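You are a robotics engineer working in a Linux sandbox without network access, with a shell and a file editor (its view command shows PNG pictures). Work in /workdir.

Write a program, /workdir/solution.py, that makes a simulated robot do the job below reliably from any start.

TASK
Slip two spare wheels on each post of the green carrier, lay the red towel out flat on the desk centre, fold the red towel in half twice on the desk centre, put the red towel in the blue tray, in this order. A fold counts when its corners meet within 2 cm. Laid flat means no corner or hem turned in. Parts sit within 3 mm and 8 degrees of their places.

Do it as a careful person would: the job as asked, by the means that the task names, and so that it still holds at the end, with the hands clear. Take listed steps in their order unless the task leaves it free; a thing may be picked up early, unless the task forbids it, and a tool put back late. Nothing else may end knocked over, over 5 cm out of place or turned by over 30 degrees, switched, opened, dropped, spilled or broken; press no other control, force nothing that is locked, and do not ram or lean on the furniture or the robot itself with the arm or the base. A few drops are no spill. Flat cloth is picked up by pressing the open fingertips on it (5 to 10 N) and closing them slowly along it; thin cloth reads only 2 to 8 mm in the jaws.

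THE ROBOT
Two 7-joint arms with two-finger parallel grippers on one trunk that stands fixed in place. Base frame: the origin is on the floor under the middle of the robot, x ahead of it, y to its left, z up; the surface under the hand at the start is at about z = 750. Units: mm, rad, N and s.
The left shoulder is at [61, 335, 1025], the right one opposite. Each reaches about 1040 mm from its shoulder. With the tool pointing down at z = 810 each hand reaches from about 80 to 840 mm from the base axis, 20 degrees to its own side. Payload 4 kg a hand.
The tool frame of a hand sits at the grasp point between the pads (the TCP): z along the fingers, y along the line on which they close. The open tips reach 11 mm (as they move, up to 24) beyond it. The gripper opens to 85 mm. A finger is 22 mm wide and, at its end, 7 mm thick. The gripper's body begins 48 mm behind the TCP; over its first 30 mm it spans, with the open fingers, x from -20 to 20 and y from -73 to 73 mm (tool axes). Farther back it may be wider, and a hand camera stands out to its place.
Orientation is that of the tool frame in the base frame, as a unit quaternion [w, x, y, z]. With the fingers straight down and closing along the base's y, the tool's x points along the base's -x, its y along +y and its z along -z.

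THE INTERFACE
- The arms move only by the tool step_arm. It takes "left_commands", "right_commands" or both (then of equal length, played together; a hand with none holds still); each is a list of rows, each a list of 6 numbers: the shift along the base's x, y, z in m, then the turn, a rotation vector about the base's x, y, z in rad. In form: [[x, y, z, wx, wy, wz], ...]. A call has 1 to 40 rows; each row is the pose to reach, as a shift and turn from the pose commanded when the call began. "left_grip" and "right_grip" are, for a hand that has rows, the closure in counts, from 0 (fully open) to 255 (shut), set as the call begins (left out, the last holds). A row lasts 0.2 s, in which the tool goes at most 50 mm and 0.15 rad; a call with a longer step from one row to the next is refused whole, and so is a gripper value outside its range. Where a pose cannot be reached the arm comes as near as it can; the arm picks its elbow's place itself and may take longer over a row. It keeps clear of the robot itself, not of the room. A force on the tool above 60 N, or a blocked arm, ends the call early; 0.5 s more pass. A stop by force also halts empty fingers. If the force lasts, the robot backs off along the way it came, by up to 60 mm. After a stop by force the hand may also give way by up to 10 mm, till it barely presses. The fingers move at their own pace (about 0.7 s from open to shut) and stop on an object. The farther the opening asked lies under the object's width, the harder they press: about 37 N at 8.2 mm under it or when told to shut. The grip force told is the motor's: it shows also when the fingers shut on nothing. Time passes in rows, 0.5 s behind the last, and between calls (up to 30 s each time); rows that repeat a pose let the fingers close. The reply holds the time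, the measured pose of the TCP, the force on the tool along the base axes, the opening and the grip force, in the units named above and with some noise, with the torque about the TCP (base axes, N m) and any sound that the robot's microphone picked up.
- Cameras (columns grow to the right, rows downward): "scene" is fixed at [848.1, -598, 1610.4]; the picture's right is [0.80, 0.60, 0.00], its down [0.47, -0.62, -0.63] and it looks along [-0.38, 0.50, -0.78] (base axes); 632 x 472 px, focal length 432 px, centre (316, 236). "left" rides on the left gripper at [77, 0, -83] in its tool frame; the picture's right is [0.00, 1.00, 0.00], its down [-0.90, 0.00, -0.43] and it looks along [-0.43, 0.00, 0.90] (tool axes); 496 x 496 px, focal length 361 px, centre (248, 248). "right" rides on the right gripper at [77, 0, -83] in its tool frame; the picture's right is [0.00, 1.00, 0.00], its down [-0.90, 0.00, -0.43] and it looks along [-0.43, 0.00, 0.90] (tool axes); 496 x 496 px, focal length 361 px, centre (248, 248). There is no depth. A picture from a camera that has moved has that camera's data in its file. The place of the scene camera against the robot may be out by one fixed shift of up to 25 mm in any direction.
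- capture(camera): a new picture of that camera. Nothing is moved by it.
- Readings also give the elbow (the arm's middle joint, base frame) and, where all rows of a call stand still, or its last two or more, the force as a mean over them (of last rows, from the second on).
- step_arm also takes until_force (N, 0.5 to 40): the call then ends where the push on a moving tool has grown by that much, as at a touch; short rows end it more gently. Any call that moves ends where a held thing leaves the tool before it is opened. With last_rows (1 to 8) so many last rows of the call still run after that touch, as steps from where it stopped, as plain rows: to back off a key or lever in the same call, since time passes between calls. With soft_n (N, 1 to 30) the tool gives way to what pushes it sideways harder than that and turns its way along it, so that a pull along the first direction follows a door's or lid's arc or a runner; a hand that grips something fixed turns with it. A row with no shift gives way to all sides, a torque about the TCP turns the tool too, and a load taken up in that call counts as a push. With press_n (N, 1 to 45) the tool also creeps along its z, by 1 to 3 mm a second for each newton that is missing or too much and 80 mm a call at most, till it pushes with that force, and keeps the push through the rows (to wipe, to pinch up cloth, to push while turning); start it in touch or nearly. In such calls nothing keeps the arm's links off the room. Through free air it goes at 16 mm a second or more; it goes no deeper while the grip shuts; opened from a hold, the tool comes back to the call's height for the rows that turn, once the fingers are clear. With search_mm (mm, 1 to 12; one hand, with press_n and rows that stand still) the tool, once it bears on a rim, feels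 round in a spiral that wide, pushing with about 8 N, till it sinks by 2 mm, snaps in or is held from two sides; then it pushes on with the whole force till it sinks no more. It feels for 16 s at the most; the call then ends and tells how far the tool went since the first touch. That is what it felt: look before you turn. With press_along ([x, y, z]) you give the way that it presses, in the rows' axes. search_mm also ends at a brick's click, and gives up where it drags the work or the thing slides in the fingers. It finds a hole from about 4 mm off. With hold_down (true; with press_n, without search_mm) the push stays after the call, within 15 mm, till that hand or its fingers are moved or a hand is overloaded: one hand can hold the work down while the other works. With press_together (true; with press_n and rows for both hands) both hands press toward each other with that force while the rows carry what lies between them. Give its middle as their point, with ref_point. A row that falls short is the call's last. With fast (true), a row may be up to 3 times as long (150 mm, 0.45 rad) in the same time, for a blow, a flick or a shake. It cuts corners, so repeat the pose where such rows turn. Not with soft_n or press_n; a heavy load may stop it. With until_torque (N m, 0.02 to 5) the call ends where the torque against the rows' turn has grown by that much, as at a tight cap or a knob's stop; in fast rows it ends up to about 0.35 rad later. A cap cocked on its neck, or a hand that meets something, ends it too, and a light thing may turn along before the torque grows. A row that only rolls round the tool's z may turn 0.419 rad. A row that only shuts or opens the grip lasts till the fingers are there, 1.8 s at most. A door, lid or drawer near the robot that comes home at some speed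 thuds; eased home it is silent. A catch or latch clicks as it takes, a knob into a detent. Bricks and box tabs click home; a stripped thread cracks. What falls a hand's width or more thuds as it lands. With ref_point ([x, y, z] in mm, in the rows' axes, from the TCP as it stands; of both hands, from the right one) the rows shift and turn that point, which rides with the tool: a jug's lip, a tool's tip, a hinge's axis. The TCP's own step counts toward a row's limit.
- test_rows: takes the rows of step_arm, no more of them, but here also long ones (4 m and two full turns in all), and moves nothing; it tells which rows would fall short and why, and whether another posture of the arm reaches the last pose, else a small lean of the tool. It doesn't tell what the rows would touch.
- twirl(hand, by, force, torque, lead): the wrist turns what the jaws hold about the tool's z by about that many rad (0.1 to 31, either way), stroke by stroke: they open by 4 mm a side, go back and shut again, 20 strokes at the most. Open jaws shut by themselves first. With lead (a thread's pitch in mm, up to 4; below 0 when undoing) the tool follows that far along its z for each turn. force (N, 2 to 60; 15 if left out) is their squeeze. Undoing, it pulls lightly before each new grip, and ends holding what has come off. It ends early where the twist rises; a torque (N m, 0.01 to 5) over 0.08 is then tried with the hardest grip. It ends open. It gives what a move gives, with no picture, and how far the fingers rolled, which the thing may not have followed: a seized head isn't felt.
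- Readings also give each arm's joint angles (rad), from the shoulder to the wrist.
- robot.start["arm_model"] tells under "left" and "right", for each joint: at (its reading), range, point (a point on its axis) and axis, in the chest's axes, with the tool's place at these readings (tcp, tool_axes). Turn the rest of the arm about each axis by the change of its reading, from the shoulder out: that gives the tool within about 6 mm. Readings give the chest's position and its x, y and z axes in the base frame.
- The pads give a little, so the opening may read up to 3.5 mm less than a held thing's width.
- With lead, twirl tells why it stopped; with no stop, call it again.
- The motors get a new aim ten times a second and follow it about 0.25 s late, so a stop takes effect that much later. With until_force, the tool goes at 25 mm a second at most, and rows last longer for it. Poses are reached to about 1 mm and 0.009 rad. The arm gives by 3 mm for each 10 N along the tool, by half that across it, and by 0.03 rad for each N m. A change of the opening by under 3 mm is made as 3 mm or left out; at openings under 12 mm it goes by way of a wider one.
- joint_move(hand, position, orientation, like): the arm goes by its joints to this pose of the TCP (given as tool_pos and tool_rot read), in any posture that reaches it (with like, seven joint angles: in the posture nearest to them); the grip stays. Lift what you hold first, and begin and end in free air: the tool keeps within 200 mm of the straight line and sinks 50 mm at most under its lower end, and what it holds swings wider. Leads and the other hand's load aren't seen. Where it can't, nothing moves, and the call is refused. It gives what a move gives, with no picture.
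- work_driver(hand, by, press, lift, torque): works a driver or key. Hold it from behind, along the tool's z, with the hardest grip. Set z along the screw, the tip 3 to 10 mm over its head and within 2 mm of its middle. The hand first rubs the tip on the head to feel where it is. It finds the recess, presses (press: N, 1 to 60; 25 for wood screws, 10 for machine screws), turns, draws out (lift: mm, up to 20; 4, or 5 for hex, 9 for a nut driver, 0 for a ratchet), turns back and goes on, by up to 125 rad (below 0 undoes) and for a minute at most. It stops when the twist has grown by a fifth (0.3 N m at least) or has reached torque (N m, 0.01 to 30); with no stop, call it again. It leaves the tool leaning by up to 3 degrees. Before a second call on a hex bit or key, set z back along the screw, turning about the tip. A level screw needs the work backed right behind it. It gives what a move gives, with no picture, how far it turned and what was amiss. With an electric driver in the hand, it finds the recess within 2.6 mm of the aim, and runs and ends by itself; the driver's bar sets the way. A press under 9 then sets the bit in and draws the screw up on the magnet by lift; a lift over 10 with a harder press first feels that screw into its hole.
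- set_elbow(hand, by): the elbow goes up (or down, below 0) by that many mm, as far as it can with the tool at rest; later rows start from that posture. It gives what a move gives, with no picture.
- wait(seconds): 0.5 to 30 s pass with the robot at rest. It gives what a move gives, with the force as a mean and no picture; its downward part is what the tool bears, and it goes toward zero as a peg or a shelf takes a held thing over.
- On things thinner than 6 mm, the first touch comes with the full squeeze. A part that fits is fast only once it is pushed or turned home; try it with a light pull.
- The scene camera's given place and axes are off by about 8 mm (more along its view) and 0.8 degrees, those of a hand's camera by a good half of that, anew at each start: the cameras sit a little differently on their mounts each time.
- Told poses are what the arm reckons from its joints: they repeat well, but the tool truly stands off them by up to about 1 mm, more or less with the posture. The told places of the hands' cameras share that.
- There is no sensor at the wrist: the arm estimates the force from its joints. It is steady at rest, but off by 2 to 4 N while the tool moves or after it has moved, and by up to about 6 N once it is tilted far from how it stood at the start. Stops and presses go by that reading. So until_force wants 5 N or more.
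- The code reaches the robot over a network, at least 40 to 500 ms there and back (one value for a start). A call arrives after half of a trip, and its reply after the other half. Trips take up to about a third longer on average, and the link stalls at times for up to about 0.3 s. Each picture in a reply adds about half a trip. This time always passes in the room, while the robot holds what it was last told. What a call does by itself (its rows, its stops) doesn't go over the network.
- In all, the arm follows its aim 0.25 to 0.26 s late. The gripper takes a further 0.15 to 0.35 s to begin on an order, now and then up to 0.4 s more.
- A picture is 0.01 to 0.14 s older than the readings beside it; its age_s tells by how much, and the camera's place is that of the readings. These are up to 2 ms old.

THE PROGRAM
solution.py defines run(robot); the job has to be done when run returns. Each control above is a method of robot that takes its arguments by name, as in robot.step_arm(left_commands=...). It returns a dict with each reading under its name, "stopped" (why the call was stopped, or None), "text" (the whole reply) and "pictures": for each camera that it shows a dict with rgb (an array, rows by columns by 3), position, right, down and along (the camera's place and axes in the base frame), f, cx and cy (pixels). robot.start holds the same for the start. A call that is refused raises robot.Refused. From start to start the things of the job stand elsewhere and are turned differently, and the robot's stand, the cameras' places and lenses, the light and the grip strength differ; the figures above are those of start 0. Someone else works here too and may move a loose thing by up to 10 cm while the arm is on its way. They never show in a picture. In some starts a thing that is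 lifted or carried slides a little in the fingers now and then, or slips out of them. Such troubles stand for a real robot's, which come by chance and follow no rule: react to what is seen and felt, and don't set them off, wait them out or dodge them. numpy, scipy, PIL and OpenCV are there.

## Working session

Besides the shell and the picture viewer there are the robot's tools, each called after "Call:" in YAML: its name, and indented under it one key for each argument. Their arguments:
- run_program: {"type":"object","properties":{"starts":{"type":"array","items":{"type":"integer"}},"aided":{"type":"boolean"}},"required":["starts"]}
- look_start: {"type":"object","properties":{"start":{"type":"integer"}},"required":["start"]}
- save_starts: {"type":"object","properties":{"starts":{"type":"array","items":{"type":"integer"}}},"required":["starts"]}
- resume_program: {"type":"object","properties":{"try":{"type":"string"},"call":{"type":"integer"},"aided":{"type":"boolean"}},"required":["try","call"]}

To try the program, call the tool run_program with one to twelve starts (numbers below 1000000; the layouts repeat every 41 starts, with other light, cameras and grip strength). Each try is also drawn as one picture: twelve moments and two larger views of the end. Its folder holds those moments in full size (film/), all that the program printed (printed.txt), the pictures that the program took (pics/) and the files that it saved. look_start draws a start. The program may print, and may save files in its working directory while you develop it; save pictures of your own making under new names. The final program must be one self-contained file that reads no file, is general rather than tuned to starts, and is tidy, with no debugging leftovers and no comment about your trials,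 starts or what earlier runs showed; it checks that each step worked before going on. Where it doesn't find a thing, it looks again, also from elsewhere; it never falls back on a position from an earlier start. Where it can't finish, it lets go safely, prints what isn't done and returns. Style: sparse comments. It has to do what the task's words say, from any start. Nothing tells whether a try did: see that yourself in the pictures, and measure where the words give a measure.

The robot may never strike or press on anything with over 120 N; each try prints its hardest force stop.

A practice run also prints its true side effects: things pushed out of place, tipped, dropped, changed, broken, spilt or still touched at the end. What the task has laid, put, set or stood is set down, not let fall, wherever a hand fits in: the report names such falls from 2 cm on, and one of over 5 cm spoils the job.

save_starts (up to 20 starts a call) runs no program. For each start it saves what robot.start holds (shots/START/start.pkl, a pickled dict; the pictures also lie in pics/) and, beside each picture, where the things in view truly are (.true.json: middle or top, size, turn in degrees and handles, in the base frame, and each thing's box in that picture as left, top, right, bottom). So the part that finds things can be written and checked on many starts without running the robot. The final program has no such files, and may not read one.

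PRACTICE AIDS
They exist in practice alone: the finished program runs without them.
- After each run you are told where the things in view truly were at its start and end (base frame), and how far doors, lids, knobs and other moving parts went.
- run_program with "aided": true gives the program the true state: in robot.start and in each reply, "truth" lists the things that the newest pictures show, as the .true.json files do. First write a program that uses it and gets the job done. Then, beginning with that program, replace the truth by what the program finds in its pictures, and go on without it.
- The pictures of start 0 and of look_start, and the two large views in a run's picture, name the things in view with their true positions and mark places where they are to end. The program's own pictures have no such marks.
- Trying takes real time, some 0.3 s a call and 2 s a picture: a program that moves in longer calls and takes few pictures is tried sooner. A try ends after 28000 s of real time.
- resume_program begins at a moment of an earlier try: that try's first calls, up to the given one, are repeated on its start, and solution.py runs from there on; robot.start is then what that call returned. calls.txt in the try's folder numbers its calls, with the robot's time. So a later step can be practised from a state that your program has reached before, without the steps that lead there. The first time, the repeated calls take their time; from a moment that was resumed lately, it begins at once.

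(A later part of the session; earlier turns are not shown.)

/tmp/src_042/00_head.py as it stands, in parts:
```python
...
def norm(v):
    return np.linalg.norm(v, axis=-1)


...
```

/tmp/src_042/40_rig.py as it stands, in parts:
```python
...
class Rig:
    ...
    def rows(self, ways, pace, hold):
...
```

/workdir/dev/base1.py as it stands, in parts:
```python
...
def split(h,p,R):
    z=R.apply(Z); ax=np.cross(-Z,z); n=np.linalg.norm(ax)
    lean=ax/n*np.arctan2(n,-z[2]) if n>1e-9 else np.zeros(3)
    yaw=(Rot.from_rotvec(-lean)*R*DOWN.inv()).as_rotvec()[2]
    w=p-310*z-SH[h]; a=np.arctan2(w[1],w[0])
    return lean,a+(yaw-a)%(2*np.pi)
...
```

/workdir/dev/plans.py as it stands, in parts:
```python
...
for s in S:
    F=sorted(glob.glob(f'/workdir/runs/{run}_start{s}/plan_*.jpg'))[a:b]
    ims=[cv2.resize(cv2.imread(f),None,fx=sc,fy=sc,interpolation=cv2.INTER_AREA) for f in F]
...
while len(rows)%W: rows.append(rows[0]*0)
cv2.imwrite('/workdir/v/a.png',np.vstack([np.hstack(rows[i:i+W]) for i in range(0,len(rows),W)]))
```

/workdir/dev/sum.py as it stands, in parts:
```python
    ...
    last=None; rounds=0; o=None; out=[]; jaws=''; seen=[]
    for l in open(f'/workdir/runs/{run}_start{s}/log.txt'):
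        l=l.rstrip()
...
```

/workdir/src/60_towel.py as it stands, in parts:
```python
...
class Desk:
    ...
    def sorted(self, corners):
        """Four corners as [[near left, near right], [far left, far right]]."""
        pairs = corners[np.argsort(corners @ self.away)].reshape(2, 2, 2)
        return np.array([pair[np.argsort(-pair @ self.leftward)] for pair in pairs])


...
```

Call:
run_program:
  starts: [0,7,9,10,11,12,14,15,16,17]
  aided: true

```text
start 0: the program ran to its end; ended at 743 s after 310 calls; force stops 0; side effects: none; picture: runs/043_start0/film.png
truly, at the start (base frame, mm): green wheel carrier middle [576.0, -447.0, 787.0], turned -88.0 degrees; white-rimmed spare wheel middle [487.0, -320.0, 768.0], turned 13.0 degrees; white-rimmed spare wheel middle [413.0, -393.0, 768.0], turned -94.0 degrees; white-rimmed spare wheel middle [582.0, -302.0, 768.0], turned 36.0 degrees; white-rimmed spare wheel middle [408.0, -278.0, 767.0], turned -23.0 degrees; red towel middle [536.0, -26.0, 774.0], its own corners [[529.0, 13.0, 753.0], [453.0, -100.0, 753.0], [625.0, -52.0, 755.0], [516.0, 122.0, 770.0]], 23% lying open; desk centre top [565.0, -40.0, 750.0], turned -90.0 degrees; pit tray top [493.0, 338.0, 754.0], turned -92.0 degrees; small plywood board middle [506.0, -365.0, 753.0], turned -90.0 degrees; wheel nut middle [665.0, -465.0, 780.0], turned -70.0 degrees; wheel nut middle [665.0, -510.0, 780.0], turned -120.0 degrees; hub carrier middle [668.0, -464.0, 766.0], turned -70.0 degrees; hub carrier middle [667.0, -512.0, 766.0], turned -120.0 degrees; model shock absorber middle [666.0, -565.0, 757.0], turned -90.0 degrees; shock absorber rod middle [692.0, -565.0, 757.0], slid to -0.0 (shut 0.0, open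 11.0); model shock absorber middle [666.0, -600.0, 757.0], turned -90.0 degrees
truly, at the end (base frame, mm): green wheel carrier middle [576.0, -448.0, 787.0], turned -88.0 degrees; white-rimmed spare wheel middle [487.0, -320.0, 768.0], turned 13.0 degrees; white-rimmed spare wheel middle [413.0, -394.0, 768.0], turned -94.0 degrees; white-rimmed spare wheel middle [582.0, -301.0, 768.0], turned 36.0 degrees; white-rimmed spare wheel middle [427.0, -278.0, 767.0], turned -153.0 degrees; red towel middle [503.0, 338.0, 766.0], its own corners [[599.0, 411.0, 764.0], [592.0, 411.0, 760.0], [587.0, 401.0, 757.0], [593.0, 390.0, 781.0]], 27% lying open; desk centre top [565.0, -40.0, 750.0], turned -90.0 degrees; pit tray top [493.0, 338.0, 754.0], turned -92.0 degrees; blue tray middle [493.0, 338.0, 765.0], turned -92.0 degrees; instruction sheet middle [485.0, 700.0, 750.0], its own corners [[373.0, 763.0, 750.0], [388.0, 615.0, 750.0], [597.0, 637.0, 750.0], [582.0, 784.0, 750.0]], 100% lying open; parts scale tare button middle [679.0, 545.0, 769.0], slid to -0.0 (shut 0.0, open 2.0); 3 mm silver hex key middle [712.0, 359.0, 751.0], turned -10.0 degrees
truly, parts that move: shock absorber rod slides from 0 (shut) to 11 (open) mm: -0 at the start, -0 to -0 on the way, -0 at the end; right suspension arm turns from 0 (shut) to 22 (open) degrees: -0 at the start, -0 to -0 on the way, -0 at the end; pinion shaft turns from 0 (shut) to 360 (open) degrees: -0 at the start, -0 to -0 on the way, -0 at the end; crown gear turns from 0 (shut) to 360 (open) degrees: -0 at the start, -0 to -0 on the way, -0 at the end; parts scale tare button slides from 0 (shut) to 2 (open) mm: -0 at the start, -0 to -0 on the way, -0 at the end
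END 742.2

start 7: the program ran to its end; ended at 648 s after 293 calls; force stops 0; side effects: none; picture: runs/043_start7/film.png
truly, at the start (base frame, mm): green wheel carrier middle [690.0, -315.0, 789.0], turned -90.0 degrees; white-rimmed spare wheel middle [513.0, -225.0, 766.0], turned -133.0 degrees; white-rimmed spare wheel middle [537.0, -357.0, 768.0], turned -90.0 degrees; white-rimmed spare wheel middle [615.0, -273.0, 768.0], turned -90.0 degrees; white-rimmed spare wheel middle [615.0, -357.0, 768.0], turned -90.0 degrees; red towel middle [629.0, -11.0, 768.0], its own corners [[595.0, 52.0, 754.0], [535.0, -76.0, 753.0], [728.0, -97.0, 753.0], [627.0, 136.0, 753.0]], 31% lying open; desk centre top [665.0, 10.0, 750.0], turned -90.0 degrees; pit tray top [602.0, 343.0, 754.0], turned -92.0 degrees; small plywood board middle [615.0, -315.0, 753.0], turned -90.0 degrees; blue tray middle [602.0, 343.0, 765.0], turned -92.0 degrees; wheel nut middle [765.0, -415.0, 780.0], turned -70.0 degrees; hub carrier middle [768.0, -414.0, 766.0], turned -70.0 degrees
truly, at the end (base frame, mm): green wheel carrier middle [690.0, -315.0, 789.0], turned -90.0 degrees; white-rimmed spare wheel middle [513.0, -225.0, 766.0], turned -133.0 degrees; white-rimmed spare wheel middle [537.0, -357.0, 768.0], turned -90.0 degrees; white-rimmed spare wheel middle [615.0, -273.0, 768.0], turned -90.0 degrees; white-rimmed spare wheel middle [615.0, -357.0, 768.0], turned -90.0 degrees; red towel middle [607.0, 351.0, 766.0], its own corners [[697.0, 426.0, 767.0], [690.0, 431.0, 763.0], [692.0, 422.0, 757.0], [700.0, 407.0, 776.0]], 26% lying open; desk centre top [665.0, 10.0, 750.0], turned -90.0 degrees; pit tray top [602.0, 343.0, 754.0],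 turned -92.0 degrees; blue tray middle [602.0, 343.0, 765.0], turned -92.0 degrees
truly, parts that move: tester knob turns from 0 (shut) to 135 (open) degrees: 45 at the start, 45 to 45 on the way, 45 at the end; right suspension arm turns from 0 (shut) to 22 (open) degrees: -0 at the start, -0 to -0 on the way, -0 at the end; parts scale tare button slides from 0 (shut) to 2 (open) mm: -0 at the start, -0 to -0 on the way, -0 at the end; pinion shaft turns from 0 (shut) to 360 (open) degrees: -0 at the start, -0 to -0 on the way, -0 at the end; crown gear turns from 0 (shut) to 360 (open) degrees: -0 at the start, -0 to -0 on the way, -0 at the end
END 647.8

start 9: the program ran to its end; ended at 602 s after 288 calls; force stops 0; side effects: none; picture: runs/043_start9/film.png
truly, at the start (base frame, mm): green wheel carrier middle [640.0, -365.0, 789.0], turned -90.0 degrees; white-rimmed spare wheel middle [461.0, -278.0, 767.0], turned -160.0 degrees; white-rimmed spare wheel middle [476.0, -356.0, 768.0], turned -104.0 degrees; white-rimmed spare wheel middle [560.0, -296.0, 768.0], turned 11.0 degrees; white-rimmed spare wheel middle [568.0, -422.0, 768.0], turned 83.0 degrees; red towel middle [616.0, 38.0, 770.0], its own corners [[614.0, 59.0, 753.0], [543.0, -52.0, 760.0], [749.0, 36.0, 753.0], [520.0, 137.0, 762.0]], 28% lying open; desk centre top [615.0, -40.0, 750.0], turned -90.0 degrees; pit tray top [551.0, 281.0, 754.0], turned -95.0 degrees; small plywood board middle [565.0, -365.0, 753.0], turned -90.0 degrees; wheel nut middle [715.0, -465.0, 780.0], turned -70.0 degrees; wheel nut middle [715.0, -510.0, 780.0], turned -120.0 degrees; hub carrier middle [718.0, -464.0, 766.0], turned -70.0 degrees; hub carrier middle [717.0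, -512.0, 766.0], turned -120.0 degrees; model shock absorber middle [716.0, -565.0, 757.0], turned -90.0 degrees; drive shaft middle [778.0, -390.0, 753.0], turned -94.0 degrees; shock absorber rod middle [742.0, -565.0, 757.0], slid to -0.0 (shut 0.0, open 11.0)
truly, at the end (base frame, mm): green wheel carrier middle [640.0, -365.0, 789.0], turned -90.0 degrees; white-rimmed spare wheel middle [461.0, -278.0, 767.0], turned -160.0 degrees; white-rimmed spare wheel middle [476.0, -356.0, 768.0], turned -104.0 degrees; white-rimmed spare wheel middle [560.0, -296.0, 768.0], turned 11.0 degrees; white-rimmed spare wheel middle [568.0, -422.0, 768.0], turned 83.0 degrees; red towel middle [557.0, 281.0, 769.0], its own corners [[654.0, 324.0, 762.0], [660.0, 318.0, 768.0], [652.0, 310.0, 781.0], [646.0, 322.0, 757.0]], 24% lying open; desk centre top [615.0, -40.0, 750.0], turned -90.0 degrees; pit tray top [551.0, 281.0, 754.0], turned -95.0 degrees; blue tray middle [551.0, 281.0, 765.0], turned -95.0 degrees; instruction sheet middle [535.0, 700.0, 750.0], its own corners [[423.0, 762.0, 750.0], [438.0, 615.0, 750.0], [647.0, 637.0, 750.0], [632.0, 784.0, 750.0]], 100% lying open
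truly, parts that move: shock absorber rod slides from 0 (shut) to 11 (open) mm: -0 at the start, -0 to -0 on the way, -0 at the end; tester switch slides from 0 (shut) to 10 (open) mm: 0 at the start, 0 to 0 on the way, 0 at the end; parts scale tare button slides from 0 (shut) to 2 (open) mm: -0 at the start, -0 to -0 on the way, -0 at the end; right suspension arm turns from 0 (shut) to 22 (open) degrees: -0 at the start, -0 to -0 on the way, -0 at the end
END 602.1

start 10: the program ran to its end; ended at 712 s after 291 calls; force stops 0; side effects: none; picture: runs/043_start10/film.png
truly, at the start (base frame, mm): green wheel carrier middle [730.0, -283.0, 789.0], turned -98.0 degrees; white-rimmed spare wheel middle [578.0, -213.0, 768.0], turned 69.0 degrees; white-rimmed spare wheel middle [572.0, -332.0, 768.0], turned 162.0 degrees; white-rimmed spare wheel middle [652.0, -217.0, 768.0], turned 81.0 degrees; white-rimmed spare wheel middle [650.0, -315.0, 768.0], turned -98.0 degrees; red towel middle [718.0, 65.0, 773.0], its own corners [[699.0, 120.0, 753.0], [621.0, 9.0, 755.0], [796.0, 54.0, 753.0], [655.0, 170.0, 753.0]], 24% lying open; desk centre top [715.0, 60.0, 750.0], turned -90.0 degrees; pit tray top [642.0, 421.0, 754.0], turned -89.0 degrees; small plywood board middle [656.0, -273.0, 753.0], turned -98.0 degrees
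truly, at the end (base frame, mm): green wheel carrier middle [730.0, -283.0, 789.0], turned -98.0 degrees; white-rimmed spare wheel middle [578.0, -213.0, 768.0], turned 69.0 degrees; white-rimmed spare wheel middle [572.0, -332.0, 768.0], turned 162.0 degrees; white-rimmed spare wheel middle [652.0, -217.0, 768.0], turned 81.0 degrees; white-rimmed spare wheel middle [650.0, -315.0, 768.0], turned -98.0 degrees; red towel middle [652.0, 424.0, 770.0], its own corners [[737.0, 474.0, 795.0], [718.0, 481.0, 757.0], [737.0, 486.0, 767.0], [739.0, 491.0, 774.0]], 24% lying open; desk centre top [715.0, 60.0, 750.0], turned -90.0 degrees; pit tray top [642.0, 421.0, 754.0], turned -89.0 degrees; blue tray middle [642.0, 421.0, 765.0], turned -89.0 degrees
truly, parts that move: shock absorber rod slides from 0 (shut) to 11 (open) mm: -0 at the start, -0 to -0 on the way, -0 at the end; right suspension arm turns from 0 (shut) to 22 (open) degrees: -0 at the start, -0 to -0 on the way, -0 at the end; parts scale tare button slides from 0 (shut) to 2 (open) mm: -0 at the start, -0 to -0 on the way, -0 at the end; pinion shaft turns from 0 (shut) to 360 (open) degrees: -0 at the start, -0 to -0 on the way, -0 at the end; crown gear turns from 0 (shut) to 360 (open) degrees: -0 at the start, -0 to -0 on the way, -0 at the end
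END 711.8

start 11: the program ran to its end; ended at 481 s after 239 calls; force stops 0; side effects: none; picture: runs/043_start11/film.png
truly, at the start (base frame, mm): green wheel carrier middle [769.0, -214.0, 788.0], turned 79.0 degrees; white-rimmed spare wheel middle [561.0, -197.0, 768.0], turned -163.0 degrees; white-rimmed spare wheel middle [622.0, -340.0, 768.0], turned 87.0 degrees; white-rimmed spare wheel middle [545.0, -314.0, 766.0], turned -134.0 degrees; white-rimmed spare wheel middle [710.0, -351.0, 767.0], turned -69.0 degrees; red towel middle [713.0, 117.0, 769.0], its own corners [[699.0, 169.0, 753.0], [611.0, 73.0, 757.0], [826.0, 41.0, 753.0], [675.0, 247.0, 773.0]], 27% lying open; desk centre top [715.0, 60.0, 750.0], turned -90.0 degrees; pit tray top [650.0, 399.0, 754.0], turned -87.0 degrees; small plywood board middle [665.0, -265.0, 753.0], turned -90.0 degrees
truly, at the end (base frame, mm): green wheel carrier middle [769.0, -214.0, 788.0], turned 79.0 degrees; white-rimmed spare wheel middle [561.0, -197.0, 768.0], turned -163.0 degrees; white-rimmed spare wheel middle [622.0, -340.0, 768.0], turned 87.0 degrees; white-rimmed spare wheel middle [545.0, -314.0, 766.0], turned -134.0 degrees; white-rimmed spare wheel middle [710.0, -351.0, 767.0], turned -69.0 degrees; red towel middle [647.0, 109.0, 757.0], its own corners [[734.0, -31.0, 767.0], [741.0, 242.0, 753.0], [684.0, 256.0, 767.0], [692.0, -17.0, 778.0]], 51% lying open; desk centre top [715.0, 60.0, 750.0], turned -90.0 degrees; pit tray top [650.0, 399.0, 754.0], turned -87.0 degrees; blue tray middle [650.0, 399.0, 765.0], turned -87.0 degrees
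truly, parts that move: shock absorber rod slides from 0 (shut) to 11 (open) mm: -0 at the start, -0 to -0 on the way, -0 at the end; parts scale tare button slides from 0 (shut) to 2 (open) mm: -0 at the start, -0 to -0 on the way, -0 at the end; right suspension arm turns from 0 (shut) to 22 (open) degrees: -0 at the start, -0 to -0 on the way, -0 at the end; pinion shaft turns from 0 (shut) to 360 (open) degrees: -0 at the start, -0 to -0 on the way, -0 at the end; crown gear turns from 0 (shut) to 360 (open) degrees: -0 at the start, -0 to -0 on the way, -0 at the end
END 480.6

start 12: the program ran to its end; ended at 720 s after 287 calls; force stops 0; side effects: none; picture: runs/043_start12/film.png
truly, at the start (base frame, mm): green wheel carrier middle [663.0, -210.0, 788.0], turned -113.0 degrees; white-rimmed spare wheel middle [449.0, -178.0, 766.0], turned 155.0 degrees; white-rimmed spare wheel middle [462.0, -277.0, 768.0], turned 83.0 degrees; white-rimmed spare wheel middle [563.0, -189.0, 768.0], turned 41.0 degrees; white-rimmed spare wheel middle [555.0, -304.0, 768.0], turned -96.0 degrees; red towel middle [605.0, 78.0, 769.0], its own corners [[599.0, 122.0, 753.0], [493.0, 63.0, 760.0], [683.0, -40.0, 753.0], [662.0, 216.0, 753.0]], 32% lying open; desk centre top [615.0, 60.0, 750.0], turned -90.0 degrees; pit tray top [554.0, 423.0, 754.0], turned -86.0 degrees; small plywood board middle [559.0, -262.0, 753.0], turned -96.0 degrees; blue tray middle [554.0, 423.0, 765.0], turned -86.0 degrees
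truly, at the end (base frame, mm): green wheel carrier middle [663.0, -210.0, 788.0], turned -113.0 degrees; white-rimmed spare wheel middle [449.0, -178.0, 766.0], turned 155.0 degrees; white-rimmed spare wheel middle [462.0, -277.0, 768.0], turned 83.0 degrees; white-rimmed spare wheel middle [563.0, -189.0, 768.0], turned 41.0 degrees; white-rimmed spare wheel middle [555.0, -304.0, 768.0], turned -96.0 degrees; red towel middle [561.0, 436.0, 767.0], its own corners [[647.0, 508.0, 761.0], [652.0, 511.0, 768.0], [652.0, 492.0, 789.0], [641.0, 513.0, 759.0]], 26% lying open; desk centre top [615.0, 60.0, 750.0], turned -90.0 degrees; pit tray top [554.0, 423.0, 754.0], turned -86.0 degrees; blue tray middle [554.0, 423.0, 765.0], turned -86.0 degrees; small screwdriver middle [786.0, 414.0, 758.0], turned 7.0 degrees; 3 mm silver hex key middle [762.0, 459.0, 751.0], turned -10.0 degrees; parts scale tare button middle [729.0, 645.0, 769.0], slid to -0.0 (shut 0.0, open 2.0)
truly, parts that move: tester knob turns from 0 (shut) to 135 (open) degrees: 45 at the start, 45 to 45 on the way, 45 at the end; right suspension arm turns from 0 (shut) to 22 (open) degrees: -0 at the start, -0 to -0 on the way, -0 at the end; pinion shaft turns from 0 (shut) to 360 (open) degrees: -0 at the start, -0 to -0 on the way, -0 at the end; parts scale tare button slides from 0 (shut) to 2 (open) mm: -0 at the start, -0 to -0 on the way, -0 at the end; crown gear turns from 0 (shut) to 360 (open) degrees: -0 at the start, -0 to -0 on the way, -0 at the end
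END 719.0

start 14: the program ran to its end; ended at 671 s after 328 calls; force stops 0; side effects: none; picture: runs/043_start14/film.png
truly, at the start (base frame, mm): green wheel carrier middle [609.0, -335.0, 789.0], turned -88.0 degrees; white-rimmed spare wheel middle [419.0, -287.0, 767.0], turned 102.0 degrees; white-rimmed spare wheel middle [465.0, -424.0, 767.0], turned -58.0 degrees; white-rimmed spare wheel middle [533.0, -295.0, 768.0], turned -88.0 degrees; white-rimmed spare wheel middle [536.0, -379.0, 768.0], turned -88.0 degrees; red towel middle [526.0, -107.0, 774.0], its own corners [[524.0, -92.0, 753.0], [466.0, -201.0, 759.0], [598.0, -111.0, 781.0], [421.0, 4.0, 753.0]], 27% lying open; desk centre top [565.0, -40.0, 750.0], turned -90.0 degrees; pit tray top [495.0, 305.0, 754.0], turned -93.0 degrees; small plywood board middle [534.0, -337.0, 753.0], turned -88.0 degrees; wheel nut middle [665.0, -465.0, 780.0], turned -70.0 degrees; wheel nut middle [665.0, -510.0, 780.0], turned -120.0 degrees; hub carrier middle [668.0, -464.0, 766.0], turned -70.0 degrees; hub carrier middle [667.0, -511.0, 766.0], turned -120.0 degrees; drive shaft middle [728.0, -390.0, 753.0], turned -94.0 degrees; model shock absorber middle [667.0, -565.0, 757.0], turned -90.0 degrees; shock absorber rod middle [692.0, -565.0, 757.0], slid to -0.0 (shut 0.0, open 11.0)
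truly, at the end (base frame, mm): green wheel carrier middle [609.0, -335.0, 789.0], turned -88.0 degrees; white-rimmed spare wheel middle [419.0, -287.0, 767.0], turned 102.0 degrees; white-rimmed spare wheel middle [465.0, -424.0, 767.0], turned -58.0 degrees; white-rimmed spare wheel middle [533.0, -295.0, 768.0], turned -88.0 degrees; white-rimmed spare wheel middle [536.0, -379.0, 768.0], turned -88.0 degrees; red towel middle [620.0, 52.0, 763.0], its own corners [[687.0, 132.0, 766.0], [692.0, 143.0, 761.0], [691.0, 129.0, 754.0], [701.0, 107.0, 786.0]], 28% lying open; desk centre top [565.0, -40.0, 750.0], turned -90.0 degrees; pit tray top [495.0, 305.0, 754.0], turned -93.0 degrees; blue tray middle [495.0, 305.0, 765.0], turned -93.0 degrees; 3 mm silver hex key middle [712.0, 359.0, 751.0], turned -10.0 degrees
truly, parts that move: shock absorber rod slides from 0 (shut) to 11 (open) mm: -0 at the start, -0 to -0 on the way, -0 at the end; right suspension arm turns from 0 (shut) to 22 (open) degrees: -0 at the start, -0 to -0 on the way, -0 at the end; pinion shaft turns from 0 (shut) to 360 (open) degrees: -0 at the start, -0 to -0 on the way, -0 at the end; crown gear turns from 0 (shut) to 360 (open) degrees: -0 at the start, -0 to -0 on the way, -0 at the end; parts scale tare button slides from 0 (shut) to 2 (open) mm: -0 at the start, -0 to -0 on the way, -0 at the end
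END 671.3

start 15: the program ran to its end; ended at 554 s after 241 calls; force stops 0; side effects: none; picture: runs/043_start15/film.png
truly, at the start (base frame, mm): green wheel carrier middle [675.0, -245.0, 787.0], turned -176.0 degrees; white-rimmed spare wheel middle [493.0, -205.0, 768.0], turned 81.0 degrees; white-rimmed spare wheel middle [466.0, -285.0, 768.0], turned -139.0 degrees; white-rimmed spare wheel middle [565.0, -173.0, 768.0], turned -90.0 degrees; white-rimmed spare wheel middle [550.0, -301.0, 767.0], turned 27.0 degrees; red towel middle [662.0, 90.0, 769.0], its own corners [[650.0, 129.0, 753.0], [571.0, 28.0, 753.0], [760.0, 6.0, 753.0], [652.0, 234.0, 753.0]], 30% lying open; desk centre top [615.0, 110.0, 750.0], turned -90.0 degrees; pit tray top [546.0, 437.0, 754.0], turned -92.0 degrees; small plywood board middle [565.0, -215.0, 753.0], turned -90.0 degrees; wheel nut middle [715.0, -315.0, 780.0], turned -70.0 degrees; wheel nut middle [715.0, -360.0, 780.0], turned -120.0 degrees; hub carrier middle [718.0, -314.0, 766.0], turned -70.0 degrees; hub carrier middle [717.0, -362.0, 766.0], turned -120.0 degrees; drive shaft middle [778.0, -240.0, 753.0], turned -94.0 degrees; model shock absorber middle [717.0, -415.0, 757.0], turned -90.0 degrees; blue tray middle [546.0, 437.0, 765.0], turned -92.0 degrees
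truly, at the end (base frame, mm): green wheel carrier middle [675.0, -245.0, 787.0], turned -176.0 degrees; white-rimmed spare wheel middle [493.0, -205.0, 768.0], turned 81.0 degrees; white-rimmed spare wheel middle [466.0, -285.0, 768.0], turned -139.0 degrees; white-rimmed spare wheel middle [565.0, -173.0, 768.0], turned -90.0 degrees; white-rimmed spare wheel middle [550.0, -301.0, 767.0], turned 27.0 degrees; red towel middle [552.0, 436.0, 768.0], its own corners [[639.0, 503.0, 760.0], [644.0, 502.0, 770.0], [638.0, 485.0, 782.0], [627.0, 509.0, 758.0]], 25% lying open; desk centre top [615.0, 110.0, 750.0], turned -90.0 degrees; pit tray top [546.0, 437.0, 754.0], turned -92.0 degrees; blue tray middle [546.0, 437.0, 765.0], turned -92.0 degrees; small screwdriver middle [786.0, 464.0, 758.0], turned 7.0 degrees; 3 mm silver hex key middle [762.0, 509.0, 751.0], turned -10.0 degrees
truly, parts that move: shock absorber rod slides from 0 (shut) to 11 (open) mm: -0 at the start, -0 to -0 on the way, -0 at the end; right suspension arm turns from 0 (shut) to 22 (open) degrees: -0 at the start, -0 to -0 on the way, -0 at the end; parts scale tare button slides from 0 (shut) to 2 (open) mm: -0 at the start, -0 to -0 on the way, -0 at the end; pinion shaft turns from 0 (shut) to 360 (open) degrees: -0 at the start, -0 to -0 on the way, -0 at the end; crown gear turns from 0 (shut) to 360 (open) degrees: -0 at the start, -0 to -0 on the way, -0 at the end; left suspension arm turns from 0 (shut) to 22 (open) degrees: -0 at the start, -0 to -0 on the way, -0 at the end
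END 553.2

start 16: the program ran to its end; ended at 692 s after 285 calls; force stops 0; side effects: none; picture: runs/043_start16/film.png
truly, at the start (base frame, mm): green wheel carrier middle [752.0, -170.0, 789.0], turned -80.0 degrees; white-rimmed spare wheel middle [594.0, -154.0, 768.0], turned -80.0 degrees; white-rimmed spare wheel middle [613.0, -248.0, 768.0], turned 47.0 degrees; white-rimmed spare wheel middle [671.0, -141.0, 768.0], turned -80.0 degrees; white-rimmed spare wheel middle [685.0, -224.0, 768.0], turned -80.0 degrees; red towel middle [703.0, 147.0, 767.0], its own corners [[679.0, 179.0, 753.0], [599.0, 86.0, 756.0], [817.0, 55.0, 753.0], [756.0, 318.0, 753.0]], 36% lying open; desk centre top [715.0, 110.0, 750.0], turned -90.0 degrees; pit tray top [650.0, 422.0, 754.0], turned -87.0 degrees; small plywood board middle [678.0, -182.0, 753.0], turned -80.0 degrees; wheel nut middle [815.0, -315.0, 780.0], turned -70.0 degrees; hub carrier middle [818.0, -314.0, 766.0], turned -70.0 degrees; wheel nut middle [815.0, -360.0, 780.0], turned -120.0 degrees
truly, at the end (base frame, mm): green wheel carrier middle [752.0, -170.0, 789.0], turned -80.0 degrees; white-rimmed spare wheel middle [594.0, -154.0, 768.0], turned -80.0 degrees; white-rimmed spare wheel middle [613.0, -248.0, 768.0], turned 47.0 degrees; white-rimmed spare wheel middle [671.0, -141.0, 768.0], turned -80.0 degrees; white-rimmed spare wheel middle [685.0, -224.0, 768.0], turned -80.0 degrees; red towel middle [659.0, 427.0, 766.0], its own corners [[747.0, 485.0, 775.0], [739.0, 507.0, 758.0], [740.0, 508.0, 764.0], [750.0, 506.0, 770.0]], 27% lying open; desk centre top [715.0, 110.0, 750.0], turned -90.0 degrees; pit tray top [650.0, 422.0, 754.0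], turned -87.0 degrees; blue tray middle [650.0, 422.0, 765.0], turned -87.0 degrees
truly, parts that move: shock absorber rod slides from 0 (shut) to 11 (open) mm: -0 at the start, -0 to -0 on the way, -0 at the end; right suspension arm turns from 0 (shut) to 22 (open) degrees: -0 at the start, -0 to -0 on the way, -0 at the end; parts scale tare button slides from 0 (shut) to 2 (open) mm: -0 at the start, -0 to -0 on the way, -0 at the end; pinion shaft turns from 0 (shut) to 360 (open) degrees: -0 at the start, -0 to -0 on the way, -0 at the end; crown gear turns from 0 (shut) to 360 (open) degrees: -0 at the start, -0 to -0 on the way, -0 at the end
END 691.1

start 17: the program ran to its end; ended at 1021 s after 459 calls; force stops 0; side effects: none; picture: runs/043_start17/film.png
truly, at the start (base frame, mm): green wheel carrier middle [738.0, -264.0, 789.0], turned -89.0 degrees; white-rimmed spare wheel middle [556.0, -266.0, 768.0], turned -11.0 degrees; white-rimmed spare wheel middle [586.0, -349.0, 768.0], turned 177.0 degrees; white-rimmed spare wheel middle [670.0, -233.0, 768.0], turned 4.0 degrees; white-rimmed spare wheel middle [664.0, -307.0, 768.0], turned -89.0 degrees; red towel middle [731.0, 33.0, 769.0], its own corners [[712.0, 57.0, 753.0], [637.0, -39.0, 756.0], [836.0, 14.0, 753.0], [696.0, 174.0, 753.0]], 29% lying open; desk centre top [715.0, 60.0, 750.0], turned -90.0 degrees; pit tray top [653.0, 320.0, 754.0], turned -91.0 degrees
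truly, at the end (base frame, mm): green wheel carrier middle [738.0, -264.0, 789.0], turned -89.0 degrees; white-rimmed spare wheel middle [556.0, -266.0, 768.0], turned -11.0 degrees; white-rimmed spare wheel middle [586.0, -349.0, 768.0], turned 177.0 degrees; white-rimmed spare wheel middle [670.0, -233.0, 768.0], turned 4.0 degrees; white-rimmed spare wheel middle [664.0, -307.0, 768.0], turned -89.0 degrees; red towel middle [664.0, 313.0, 772.0], its own corners [[745.0, 360.0, 757.0], [753.0, 361.0, 798.0], [757.0, 364.0, 782.0], [748.0, 369.0, 764.0]], 23% lying open; desk centre top [715.0, 60.0, 750.0], turned -90.0 degrees; pit tray top [652.0, 320.0, 754.0], turned -91.0 degrees; blue tray middle [652.0, 320.0, 765.0], turned -91.0 degrees
truly, parts that move: tester knob turns from 0 (shut) to 135 (open) degrees: 45 at the start, 45 to 45 on the way, 45 at the end; shock absorber rod slides from 0 (shut) to 11 (open) mm: -0 at the start, -0 to -0 on the way, -0 at the end; right suspension arm turns from 0 (shut) to 22 (open) degrees: -0 at the start, -0 to -0 on the way, -0 at the end; parts scale tare button slides from 0 (shut) to 2 (open) mm: -0 at the start, -0 to -0 on the way, -0 at the end
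END 1020.6
```

```bash
cd /workdir; python dev/sum.py 043 0 7 9 10 11 12 14 15 16 17 | grep -v SHORT | cut -c1-170; grep -c SHORT runs/043_*/log.txt | tr '\n' ' '; grep -h "stop" runs/043_*/log.txt | cut -c1-120 | sed 's/stop [0-9.]*//' | sort | uniq -c | sort -rn | head
```

```text
== 0 
   verdict path 0
  rounds 7
   f1 L [1, 11] R [2, 11] jaws 4 4 seen-true [[-1, -1], [3, 2]] dims [197, 202, 278, 284]
   seco MAX 18 jaws 9 6 seen-true [-2, -2] flaps [[10, 44], [10, 37], [14, 55], [11, 55]] z [3, 29, 13, 7] dims [185, 185, 132, 144]
   verdict False None [495.45 336.72]
   verdict path 2
  rounds 3
   f1 L [2, 14] R [8, 15] jaws 4 4 seen-true [[0, -4], [3, 3]] dims [198, 197, 281, 286]
   second_fold False jaws 8 5
   seco MAX 27 jaws 8 6 seen-true [-2, -2] flaps [[-2, 44], [-7, 35], [7, 58], [0, 56]] z [3, 34, 10, 6] dims [200, 185, 127, 147]
   stow MAX 22 jaws 15 [[0, 0], [6, -11], [12, 10], [5, 10]] z [7, 31, 14, 10] dims [217, 218, 128, 139]
   verdict True True [495.49 336.21] 
== 7 
   verdict path 1
  rounds 4
   f1 L [-4, 12] R [10, 14] jaws 4 4 seen-true [[0, 3], [1, 4]] dims [185, 184, 279, 284]
   seco MAX 18 jaws 8 7 seen-true [-1, 0] flaps [[10, 41], [-2, 42], [11, 55], [7, 53]] z [3, 29, 20, 10] dims [199, 196, 133, 145]
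   stow MAX 22 jaws 17 [[0, 0], [5, -11], [5, 10], [-2, 10]] z [7, 30, 18, 13] dims [208, 211, 132, 139]
   verdict True True [601.95 344.03]
   verdict path 1
  rounds 4
   f1 L [-1, 12] R [2, 10] jaws 4 4 seen-true [[1, -3], [1, 4]] dims [196, 199, 280, 283]
   seco MAX 17 jaws 6 8 seen-true [-2, 1] flaps [[12, 38], [11, 34], [16, 50], [13, 50]] z [3, 28, 13, 7] dims [184, 186, 134, 146]
   stow MAX 26 jaws 16 [[0, 0], [8, -15], [5, 4], [-2, 9]] z [7, 26, 17, 13] dims [211, 226, 130, 142]
   verdict False None [602.1 344.1] 
== 9 
   verdict path 1
  rounds 3
   f1 L [-8, 9] R [3, 13] jaws 4 5 seen-true [[-2, 1], [2, 4]] dims [187, 186, 280, 283]
   seco MAX 13 jaws 9 7 seen-true [-2, -1] flaps [[15, 43], [10, 39], [12, 52], [8, 52]] z [3, 28, 17, 11] dims [195, 199, 132, 144]
   stow MAX 13 jaws 15 [[0, 0], [11, -7], [9, 4], [4, 2]] z [7, 31, 23, 13] dims [207, 205, 132, 124]
   verdict True True [550.75 281.39]
   verdict path 0
  rounds 5
   f1 L [-7, 9] R [6, 17] jaws 6 4 seen-true [[-2, -3], [1, 3]] dims [195, 203, 280, 287]
   seco MAX 12 jaws 8 6 seen-true [-3, 1] flaps [[14, 40], [5, 39], [11, 47], [7, 50]] z [4, 30, 14, 10] dims [185, 191, 133, 142]
   stow MAX 15 jaws 17 [[0, 0], [6, -12], [14, -4], [8, 2]] z [7, 31, 18, 12] dims [185, 212, 135, 124]
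   verdict True True [550.74 281.58] 
== 10 
   verdict path 0
  rounds 2
   f1 L [-4, 12] R [7, 14] jaws 5 4 seen-true [[8, 1], [4, 5]] dims [187, 185, 280, 284]
   seco MAX 16 jaws 7 9 seen-true [-1, 0] flaps [[12, 41], [3, 39], [13, 46], [7, 55]] z [3, 33, 19, 9] dims [199, 202, 133, 141]
   stow MAX 15 jaws 14 [[0, 0], [1, -8], [7, -6], [-1, 7]] z [7, 27, 17, 13] dims [210, 222, 147, 104]
   verdict False None [642.51 421.2 ]
   verdict path 2
  rounds 6
   f1 L [4, 12] R [7, 12] jaws 4 4 seen-true [[3, -2], [2, 4]] dims [186, 186, 279, 284]
   seco MAX 17 jaws 7 8 seen-true [-3, 3] flaps [[6, 43], [9, 40], [12, 57], [10, 55]] z [3, 22, 16, 8] dims [195, 194, 132, 148]
   stow MAX 23 jaws 19 [[0, 0], [19, -7], [21, 10], [19, 5]] z [7, 45, 24, 17] dims [229, 200, 142, 121]
   verdict False None [642.81 421.16] 
== 11 
   verdict path 1
  rounds 3
   f1 L [-2, 9] R [7, 14] jaws 4 4 seen-true [[-1, -4], [-1, 5]] dims [195, 201, 281, 286]
   seco MAX 21 jaws 7 9 seen-true [1, -7] flaps [[2, 47], [3, 36], [7, 52], [-1, 57]] z [3, 30, 15, 7] dims [203, 203, 130, 146]
   stow MAX 25 jaws 16 [[0, 0], [13, -21], [13, -4], [3, 2]] z [7, 43, 15, 12] dims [247, 219, 130, 129]
   verdict False None [648.18 399.18]
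   verdict path 2
  rounds 4
   f1 L [-57, 13] R [-42, 13] jaws 4 4 seen-true [[-5, 0], [3, 7]] dims [178, 161, 279, 282]
   verdict False None [647.89 399.07] 
== 12 
   verdict path 2
  rounds 2
   f1 L [-4, 11] R [9, 10] jaws 4 4 seen-true [[-3, 1], [-2, 3]] dims [193, 198, 280, 282]
   seco MAX 24 jaws 6 8 seen-true [-1, 10] flaps [[8, 49], [3, 39], [13, 61], [4, 60]] z [3, 30, 13, 4] dims [195, 199, 128, 148]
   stow MAX 23 jaws 16 [[0, 0], [8, -12], [14, 10], [11, 7]] z [8, 60, 37, 23] dims [251, 202, 137, 131]
   verdict False None [552.08 425.17]
   verdict path 2
  rounds 6
   f1 L [-2, 13] R [8, 11] jaws 4 4 seen-true [[-2, -1], [1, 5]] dims [197, 201, 280, 283]
   seco MAX 18 jaws 7 9 seen-true [1, 1] flaps [[5, 50], [5, 45], [7, 63], [1, 62]] z [3, 30, 17, 6] dims [196, 200, 129, 147]
   stow MAX 24 jaws 18 [[0, 0], [11, -21], [11, -2], [6, -5]] z [9, 39, 18, 11] dims [234, 221, 127, 123]
   verdict False None [551.58 425.35] 
== 14 
   verdict path 0
  rounds 6
   f1 L [-6, 9] R [3, 14] jaws 4 4 seen-true [[-1, -5], [4, 5]] dims [197, 200, 283, 286]
   seco MAX 12 jaws 9 7 seen-true [-3, 1] flaps [[11, 40], [6, 38], [13, 42], [7, 50]] z [3, 25, 14, 10] dims [188, 192, 136, 141]
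   stow MAX 17 jaws 18 [[0, 0], [9, -3], [7, 3], [1, 12]] z [7, 32, 14, 9] dims [225, 208, 134, 105]
   verdict False None [494.77 305.46]
   verdict path 2
  rounds 6
   f1 L [-56, 13] R [-32, 8] jaws 4 4 seen-true [[-2, -3], [2, 4]] dims [192, 179, 281, 280]
   seco MAX 37 jaws 6 9 seen-true [-2, 1] flaps [[3, 49], [13, 27], [-1, 52], [4, 63]] z [4, 36, 16, 11] dims [201, 202, 119, 152]
   verdict False None [494.86 305.75] 
== 15 
   verdict path 2
  rounds 2
   f1 L [-1, 11] R [15, 15] jaws 4 4 seen-true [[-7, -4], [0, 5]] dims [187, 183, 279, 284]
   seco MAX 20 jaws 6 8 seen-true [-1, -1] flaps [[3, 45], [-5, 39], [7, 55], [2, 57]] z [3, 30, 15, 9] dims [199, 195, 133, 147]
   stow MAX 26 jaws 15 [[0, 0], [2, 4], [12, 23], [5, 21]] z [7, 54, 35, 16] dims [236, 188, 145, 129]
   verdict False None [544.31 435.85]
   verdict path 1
  rounds 3
   f1 L [-6, 9] R [6, 13] jaws 4 4 seen-true [[-5, -4], [0, 4]] dims [196, 202, 281, 283]
   seco MAX 19 jaws 6 8 seen-true [-1, -4] flaps [[10, 50], [4, 41], [7, 60], [4, 60]] z [5, 30, 14, 8] dims [184, 188, 133, 147]
   stow MAX 26 jaws 16 [[0, 0], [11, -24], [17, -7], [12, -6]] z [8, 32, 20, 10] dims [216, 226, 139, 129]
   verdict False None [544.13 435.78] 
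== 16 
   verdict path 1
  rounds 2
   f1 L [-5, 12] R [7, 14] jaws 4 4 seen-true [[-2, 0], [2, 4]] dims [186, 184, 281, 284]
   second_fold False jaws 4 10
   seco MAX 23 jaws 12 8 seen-true [1, 1] flaps [[3, 42], [0, 29], [7, 50], [-3, 52]] z [3, 35, 16, 10] dims [197, 200, 134, 143]
   stow MAX 15 jaws 16 [[0, 0], [-2, 5], [6, 14], [-5, 12]] z [7, 68, 25, 10] dims [246, 216, 146, 124]
   verdict False None [649.88 423.04]
   verdict path 0
  rounds 5
   f1 L [-4, 10] R [3, 11] jaws 4 4 seen-true [[0, -1], [2, 3]] dims [186, 186, 281, 284]
   seco MAX 18 jaws 7 8 seen-true [2, 0] flaps [[6, 49], [7, 41], [8, 58], [3, 59]] z [3, 26, 14, 8] dims [200, 195, 134, 147]
   stow MAX 24 jaws 16 [[0, 0], [8, -22], [11, -1], [1, 1]] z [8, 25, 20, 14] dims [192, 216, 139, 139]
   verdict True True [649.8  423.23] 
== 17 
   verdict path 2
  rounds 7
   f1 L [4, 10] R [10, 10] jaws 4 4 seen-true [[1, -2], [3, 3]] dims [201, 200, 282, 283]
   seco MAX 21 jaws 6 12 seen-true [1, -5] flaps [[-1, 44], [-2, 37], [8, 55], [3, 54]] z [3, 33, 14, 8] dims [196, 196, 129, 146]
   stow MAX 22 jaws 19 [[0, 0], [8, -4], [20, 10], [15, 4]] z [7, 62, 21, 14] dims [233, 216, 134, 103]
   verdict False None [655.26 320.87]
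   verdict path 0
  rounds 12
   f1 L [-7, 14] R [4, 14] jaws 4 4 seen-true [[-4, 3], [3, 2]] dims [187, 183, 281, 288]
   seco MAX 17 jaws 10 7 seen-true [0, -1] flaps [[8, 37], [-7, 42], [5, 47], [0, 52]] z [3, 28, 14, 8] dims [195, 202, 131, 142]
   stow MAX 13 jaws 17 [[0, 0], [8, 1], [12, 4], [3, 9]] z [7, 48, 32, 14] dims [224, 206, 142, 102]
   verdict False None [654.91 320.6 ] 
runs/043_start0/log.txt:1 runs/043_start10/log.txt:3 runs/043_start11/log.txt:2 runs/043_start12/log.txt:3 runs/043_start14/log.txt:0 runs/043_start15/log.txt:3 runs/043_start16/log.txt:3 runs/043_start17/log.txt:0 runs/043_start7/log.txt:3 runs/043_start9/log.txt:0       8    stopped in row 6 (left hand): the force on the tool changed by as much as was asked; the commanded pose now
      7    stopped in row 2 (left hand): the held thing left the tool; the commanded pose is now the measured one
      6    stopped in row 11 (left hand): the force on the tool changed by as much as was asked; the commanded pose no
      5    stopped in row 5 (right hand): the force on the tool changed by as much as was asked; the commanded pose no
      5    stopped in row 12 (right hand): the force on the tool changed by as much as was asked; the commanded pose n
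      5    stopped in row 11 (right hand): the force on the tool changed by as much as was asked; the commanded pose n
      4    stopped in row 9 (right hand): the force on the tool changed by as much as was asked; the commanded pose no
      4    stopped in row 7 (left hand): the force on the tool changed by as much as was asked; the commanded pose now
      3    stopped in row 4 (right hand): the force on the tool changed by as much as was asked; the commanded pose no
      3    stopped in row 12 (left hand): the force on the tool changed by as much as was asked; the commanded pose no
```

```bash
cd /workdir; cat > dev/pk.py <<'EOF'
"pk.py RUN KIND starts: plan pictures taken right before log lines of KIND"
import sys,glob,cv2,numpy as np,os,re
run,kind=sys.argv[1:3]; sc=float(os.environ.get('SC',.6)); W=int(os.environ.get('W',7)); C=int(os.environ.get('C',190)); rows=[]
for s in sys.argv[3:]:
    d=f'/workdir/runs/{run}_start{s}'; F=sorted(glob.glob(d+'/plan_*.jpg')); T=np.array([int(f[-9:-4])/10 for f in F]); t=0
    for l in open(d+'/log.txt'):
        if l.startswith('  look'): t=float(l.split()[2])
        if re.match(kind,l):
            im=cv2.imread(F[abs(T-t).argmin()])[270-C:270+C,270-C:270+C]; im=cv2.resize(im,None,fx=sc,fy=sc,interpolation=cv2.INTER_AREA)
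            cv2.putText(im,f'{s}: {t}',(4,16),0,.55,(255,0,0),1); rows.append(im)
while len(rows)%W: rows.append(rows[0]*0)
cv2.imwrite('/workdir/v/a.png',np.vstack([np.hstack(rows[i:i+W]) for i in range(0,len(rows),W)]))
EOF
W=6 SC=.75 C=160 python dev/pk.py 043 stow 0 7 9 10 11 12 14 15 16 17
```

```text
(no output)
```

View /workdir/v/a.png

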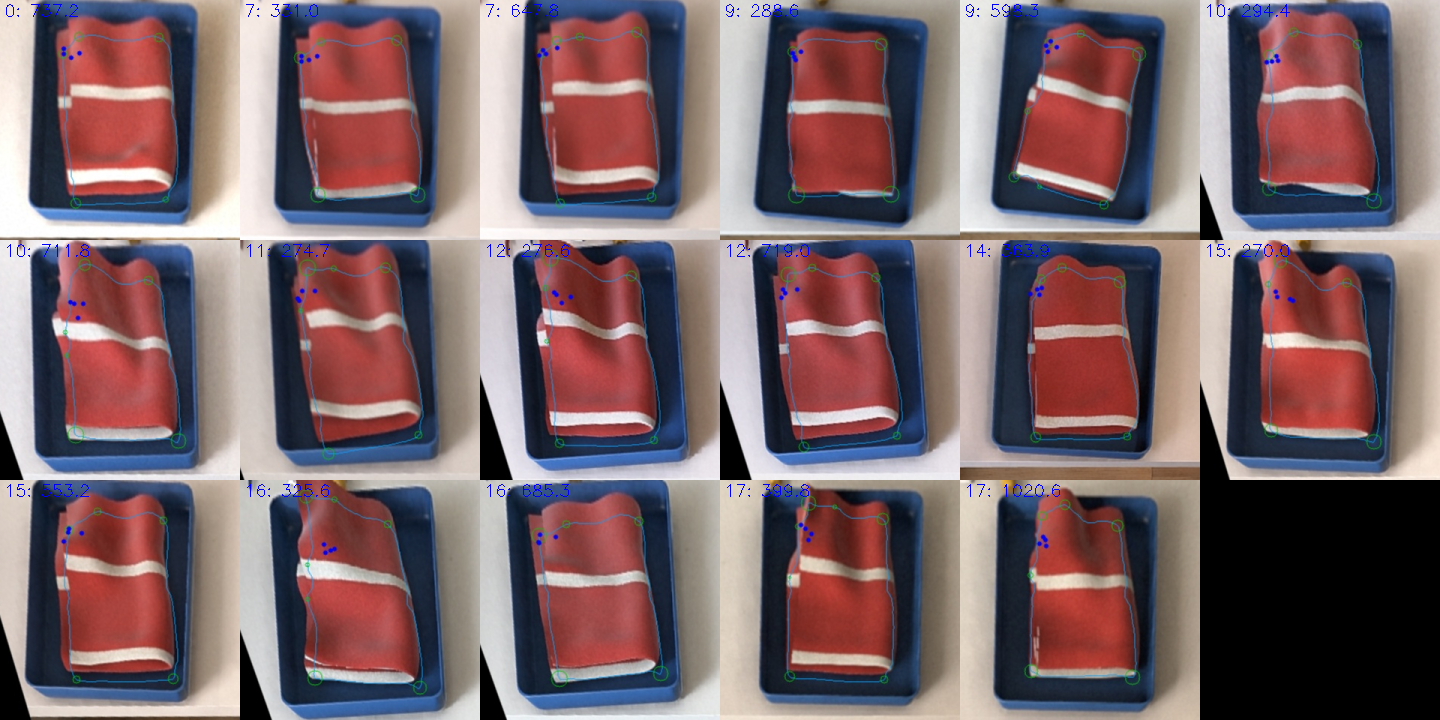

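```bash
cd /workdir; cat > dev/data.py <<'EOF'
import sys,re,ast,glob,numpy as np
np.set_printoptions(precision=0,suppress=True,linewidth=220)
num=lambda l:[float(x) for x in re.findall(r'-?\d+\.?\d*',l)]
def cycles(run):
    out=[]
    for d in sorted(glob.glob(f'/workdir/runs/{run}_start*')):
        cur=None; tag=''
        for l in open(d+'/log.txt'):
            if l.startswith('  look'):
                t=ast.literal_eval(l[l.index('['):])
                if t: last=np.array(t[0][0],float)
            elif l.startswith('tray') and 'desk' in l: hd=np.radians(num(l[l.index('desk'):])[0]); A=np.array([[np.cos(hd),np.sin(hd)],[-np.sin(hd),np.cos(hd)]])
            elif l.startswith('verdict') and not re.match('verdict:? (True|False|not)',l): tag=l[8:].strip()
            elif l.startswith('pinched'): jaws=num(l)
            elif l.startswith('matched'):
                P=last[:,:2]@A.T; k=np.argsort(P[:,0]); n,f=k[:2],k[2:]; f=f[np.argsort(-P[f,1])]; n=n[np.argsort(P[n,1])]; o=np.r_[f,n]
                cur=dict(start=d.split('start')[1],miss=0); out.append(cur)
            elif re.match('first_fold|second_fold|stow',l):
                name,ok=l.split()[:2]; C=last[o]
                if ok!='True': cur['miss']+=1
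                elif name not in cur:
                    c=np.reshape(num(l)[:8],(2,2,2)); a=(c[1]-c[0]).mean(0); a/=np.linalg.norm(a)
                    cur[name]=(C[:,:2]-C[0,:2])@np.array([[a[0],a[1]],[-a[1],a[0]]]).T; cur[name+'_z']=C[:,2]-750; cur[name+'_tag']=tag; cur[name+'_jaws']=jaws
    return out
mx=lambda R:np.linalg.norm(R[...,:,None,:]-R[...,None,:,:],axis=-1).max((-1,-2))
EOF
cat > dev/opt.py <<'EOF'
from data import *
from scipy.optimize import minimize
D=[c for r in ('036','042','043') for c in cycles(r) if 'second_fold' in c and mx(c['second_fold'])<30 and not (c['miss'] and 'stow' in c and c['second_fold_tag'].startswith('path')) and c['second_fold_tag']!='path 2']
pre=np.array([c['second_fold'] for c in D]); print(len(pre),'pre mean',pre.mean(0).ravel(),'sd',pre.std(0).ravel())
S=[c for c in cycles('043') if 'stow' in c]; dl=np.array([c['stow']-c['second_fold'] for c in S]); print(len(dl),'stow mean',dl.mean(0).ravel(),'sd',dl.std(0).ravel())
def score(x,soft=1.5,k=1):
    p=pre+np.vstack([[0,0],x[0:2],x[0:2]+[x[2],-x[4]],[x[3],x[4]]]); q=p[:,None]+dl.mean(0)+k*(dl-dl.mean(0))
    f=lambda m:1/(1+np.exp((m-20)/soft))
    return f(mx(p)).mean(),f(mx(q)).mean(),(f(mx(p))[:,None]*f(mx(q))).mean()
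np.set_printoptions(precision=2)
print(np.array(score(np.zeros(5),.1)))
for k in (1,.5,0):
    r=minimize(lambda x:-score(x,1.5,k)[2],np.zeros(5),method='Powell'); print(k,r.x,np.array(score(r.x,.1,k)))
EOF
cd dev; python opt.py 2>/dev/null
```

```text
23 pre mean [ 0.  0. -7. -3. -2.  9. -5. 12.] sd [0. 0. 5. 4. 4. 4. 3. 2.]
17 stow mean [ 0.  0. 12. -5.  9. -5.  8. -5.] sd [0. 0. 5. 9. 5. 7. 5. 6.]
[0.91 0.56 0.55]
1 [-0.82  4.62 -1.62  1.49  1.77] [0.96 0.7  0.69]
0.5 [ 0.22  4.72 -1.18  3.07  2.02] [0.96 0.9  0.89]
0 [ 1.31  4.71 -1.09  3.73  2.12] [0.96 0.96 0.96]
```

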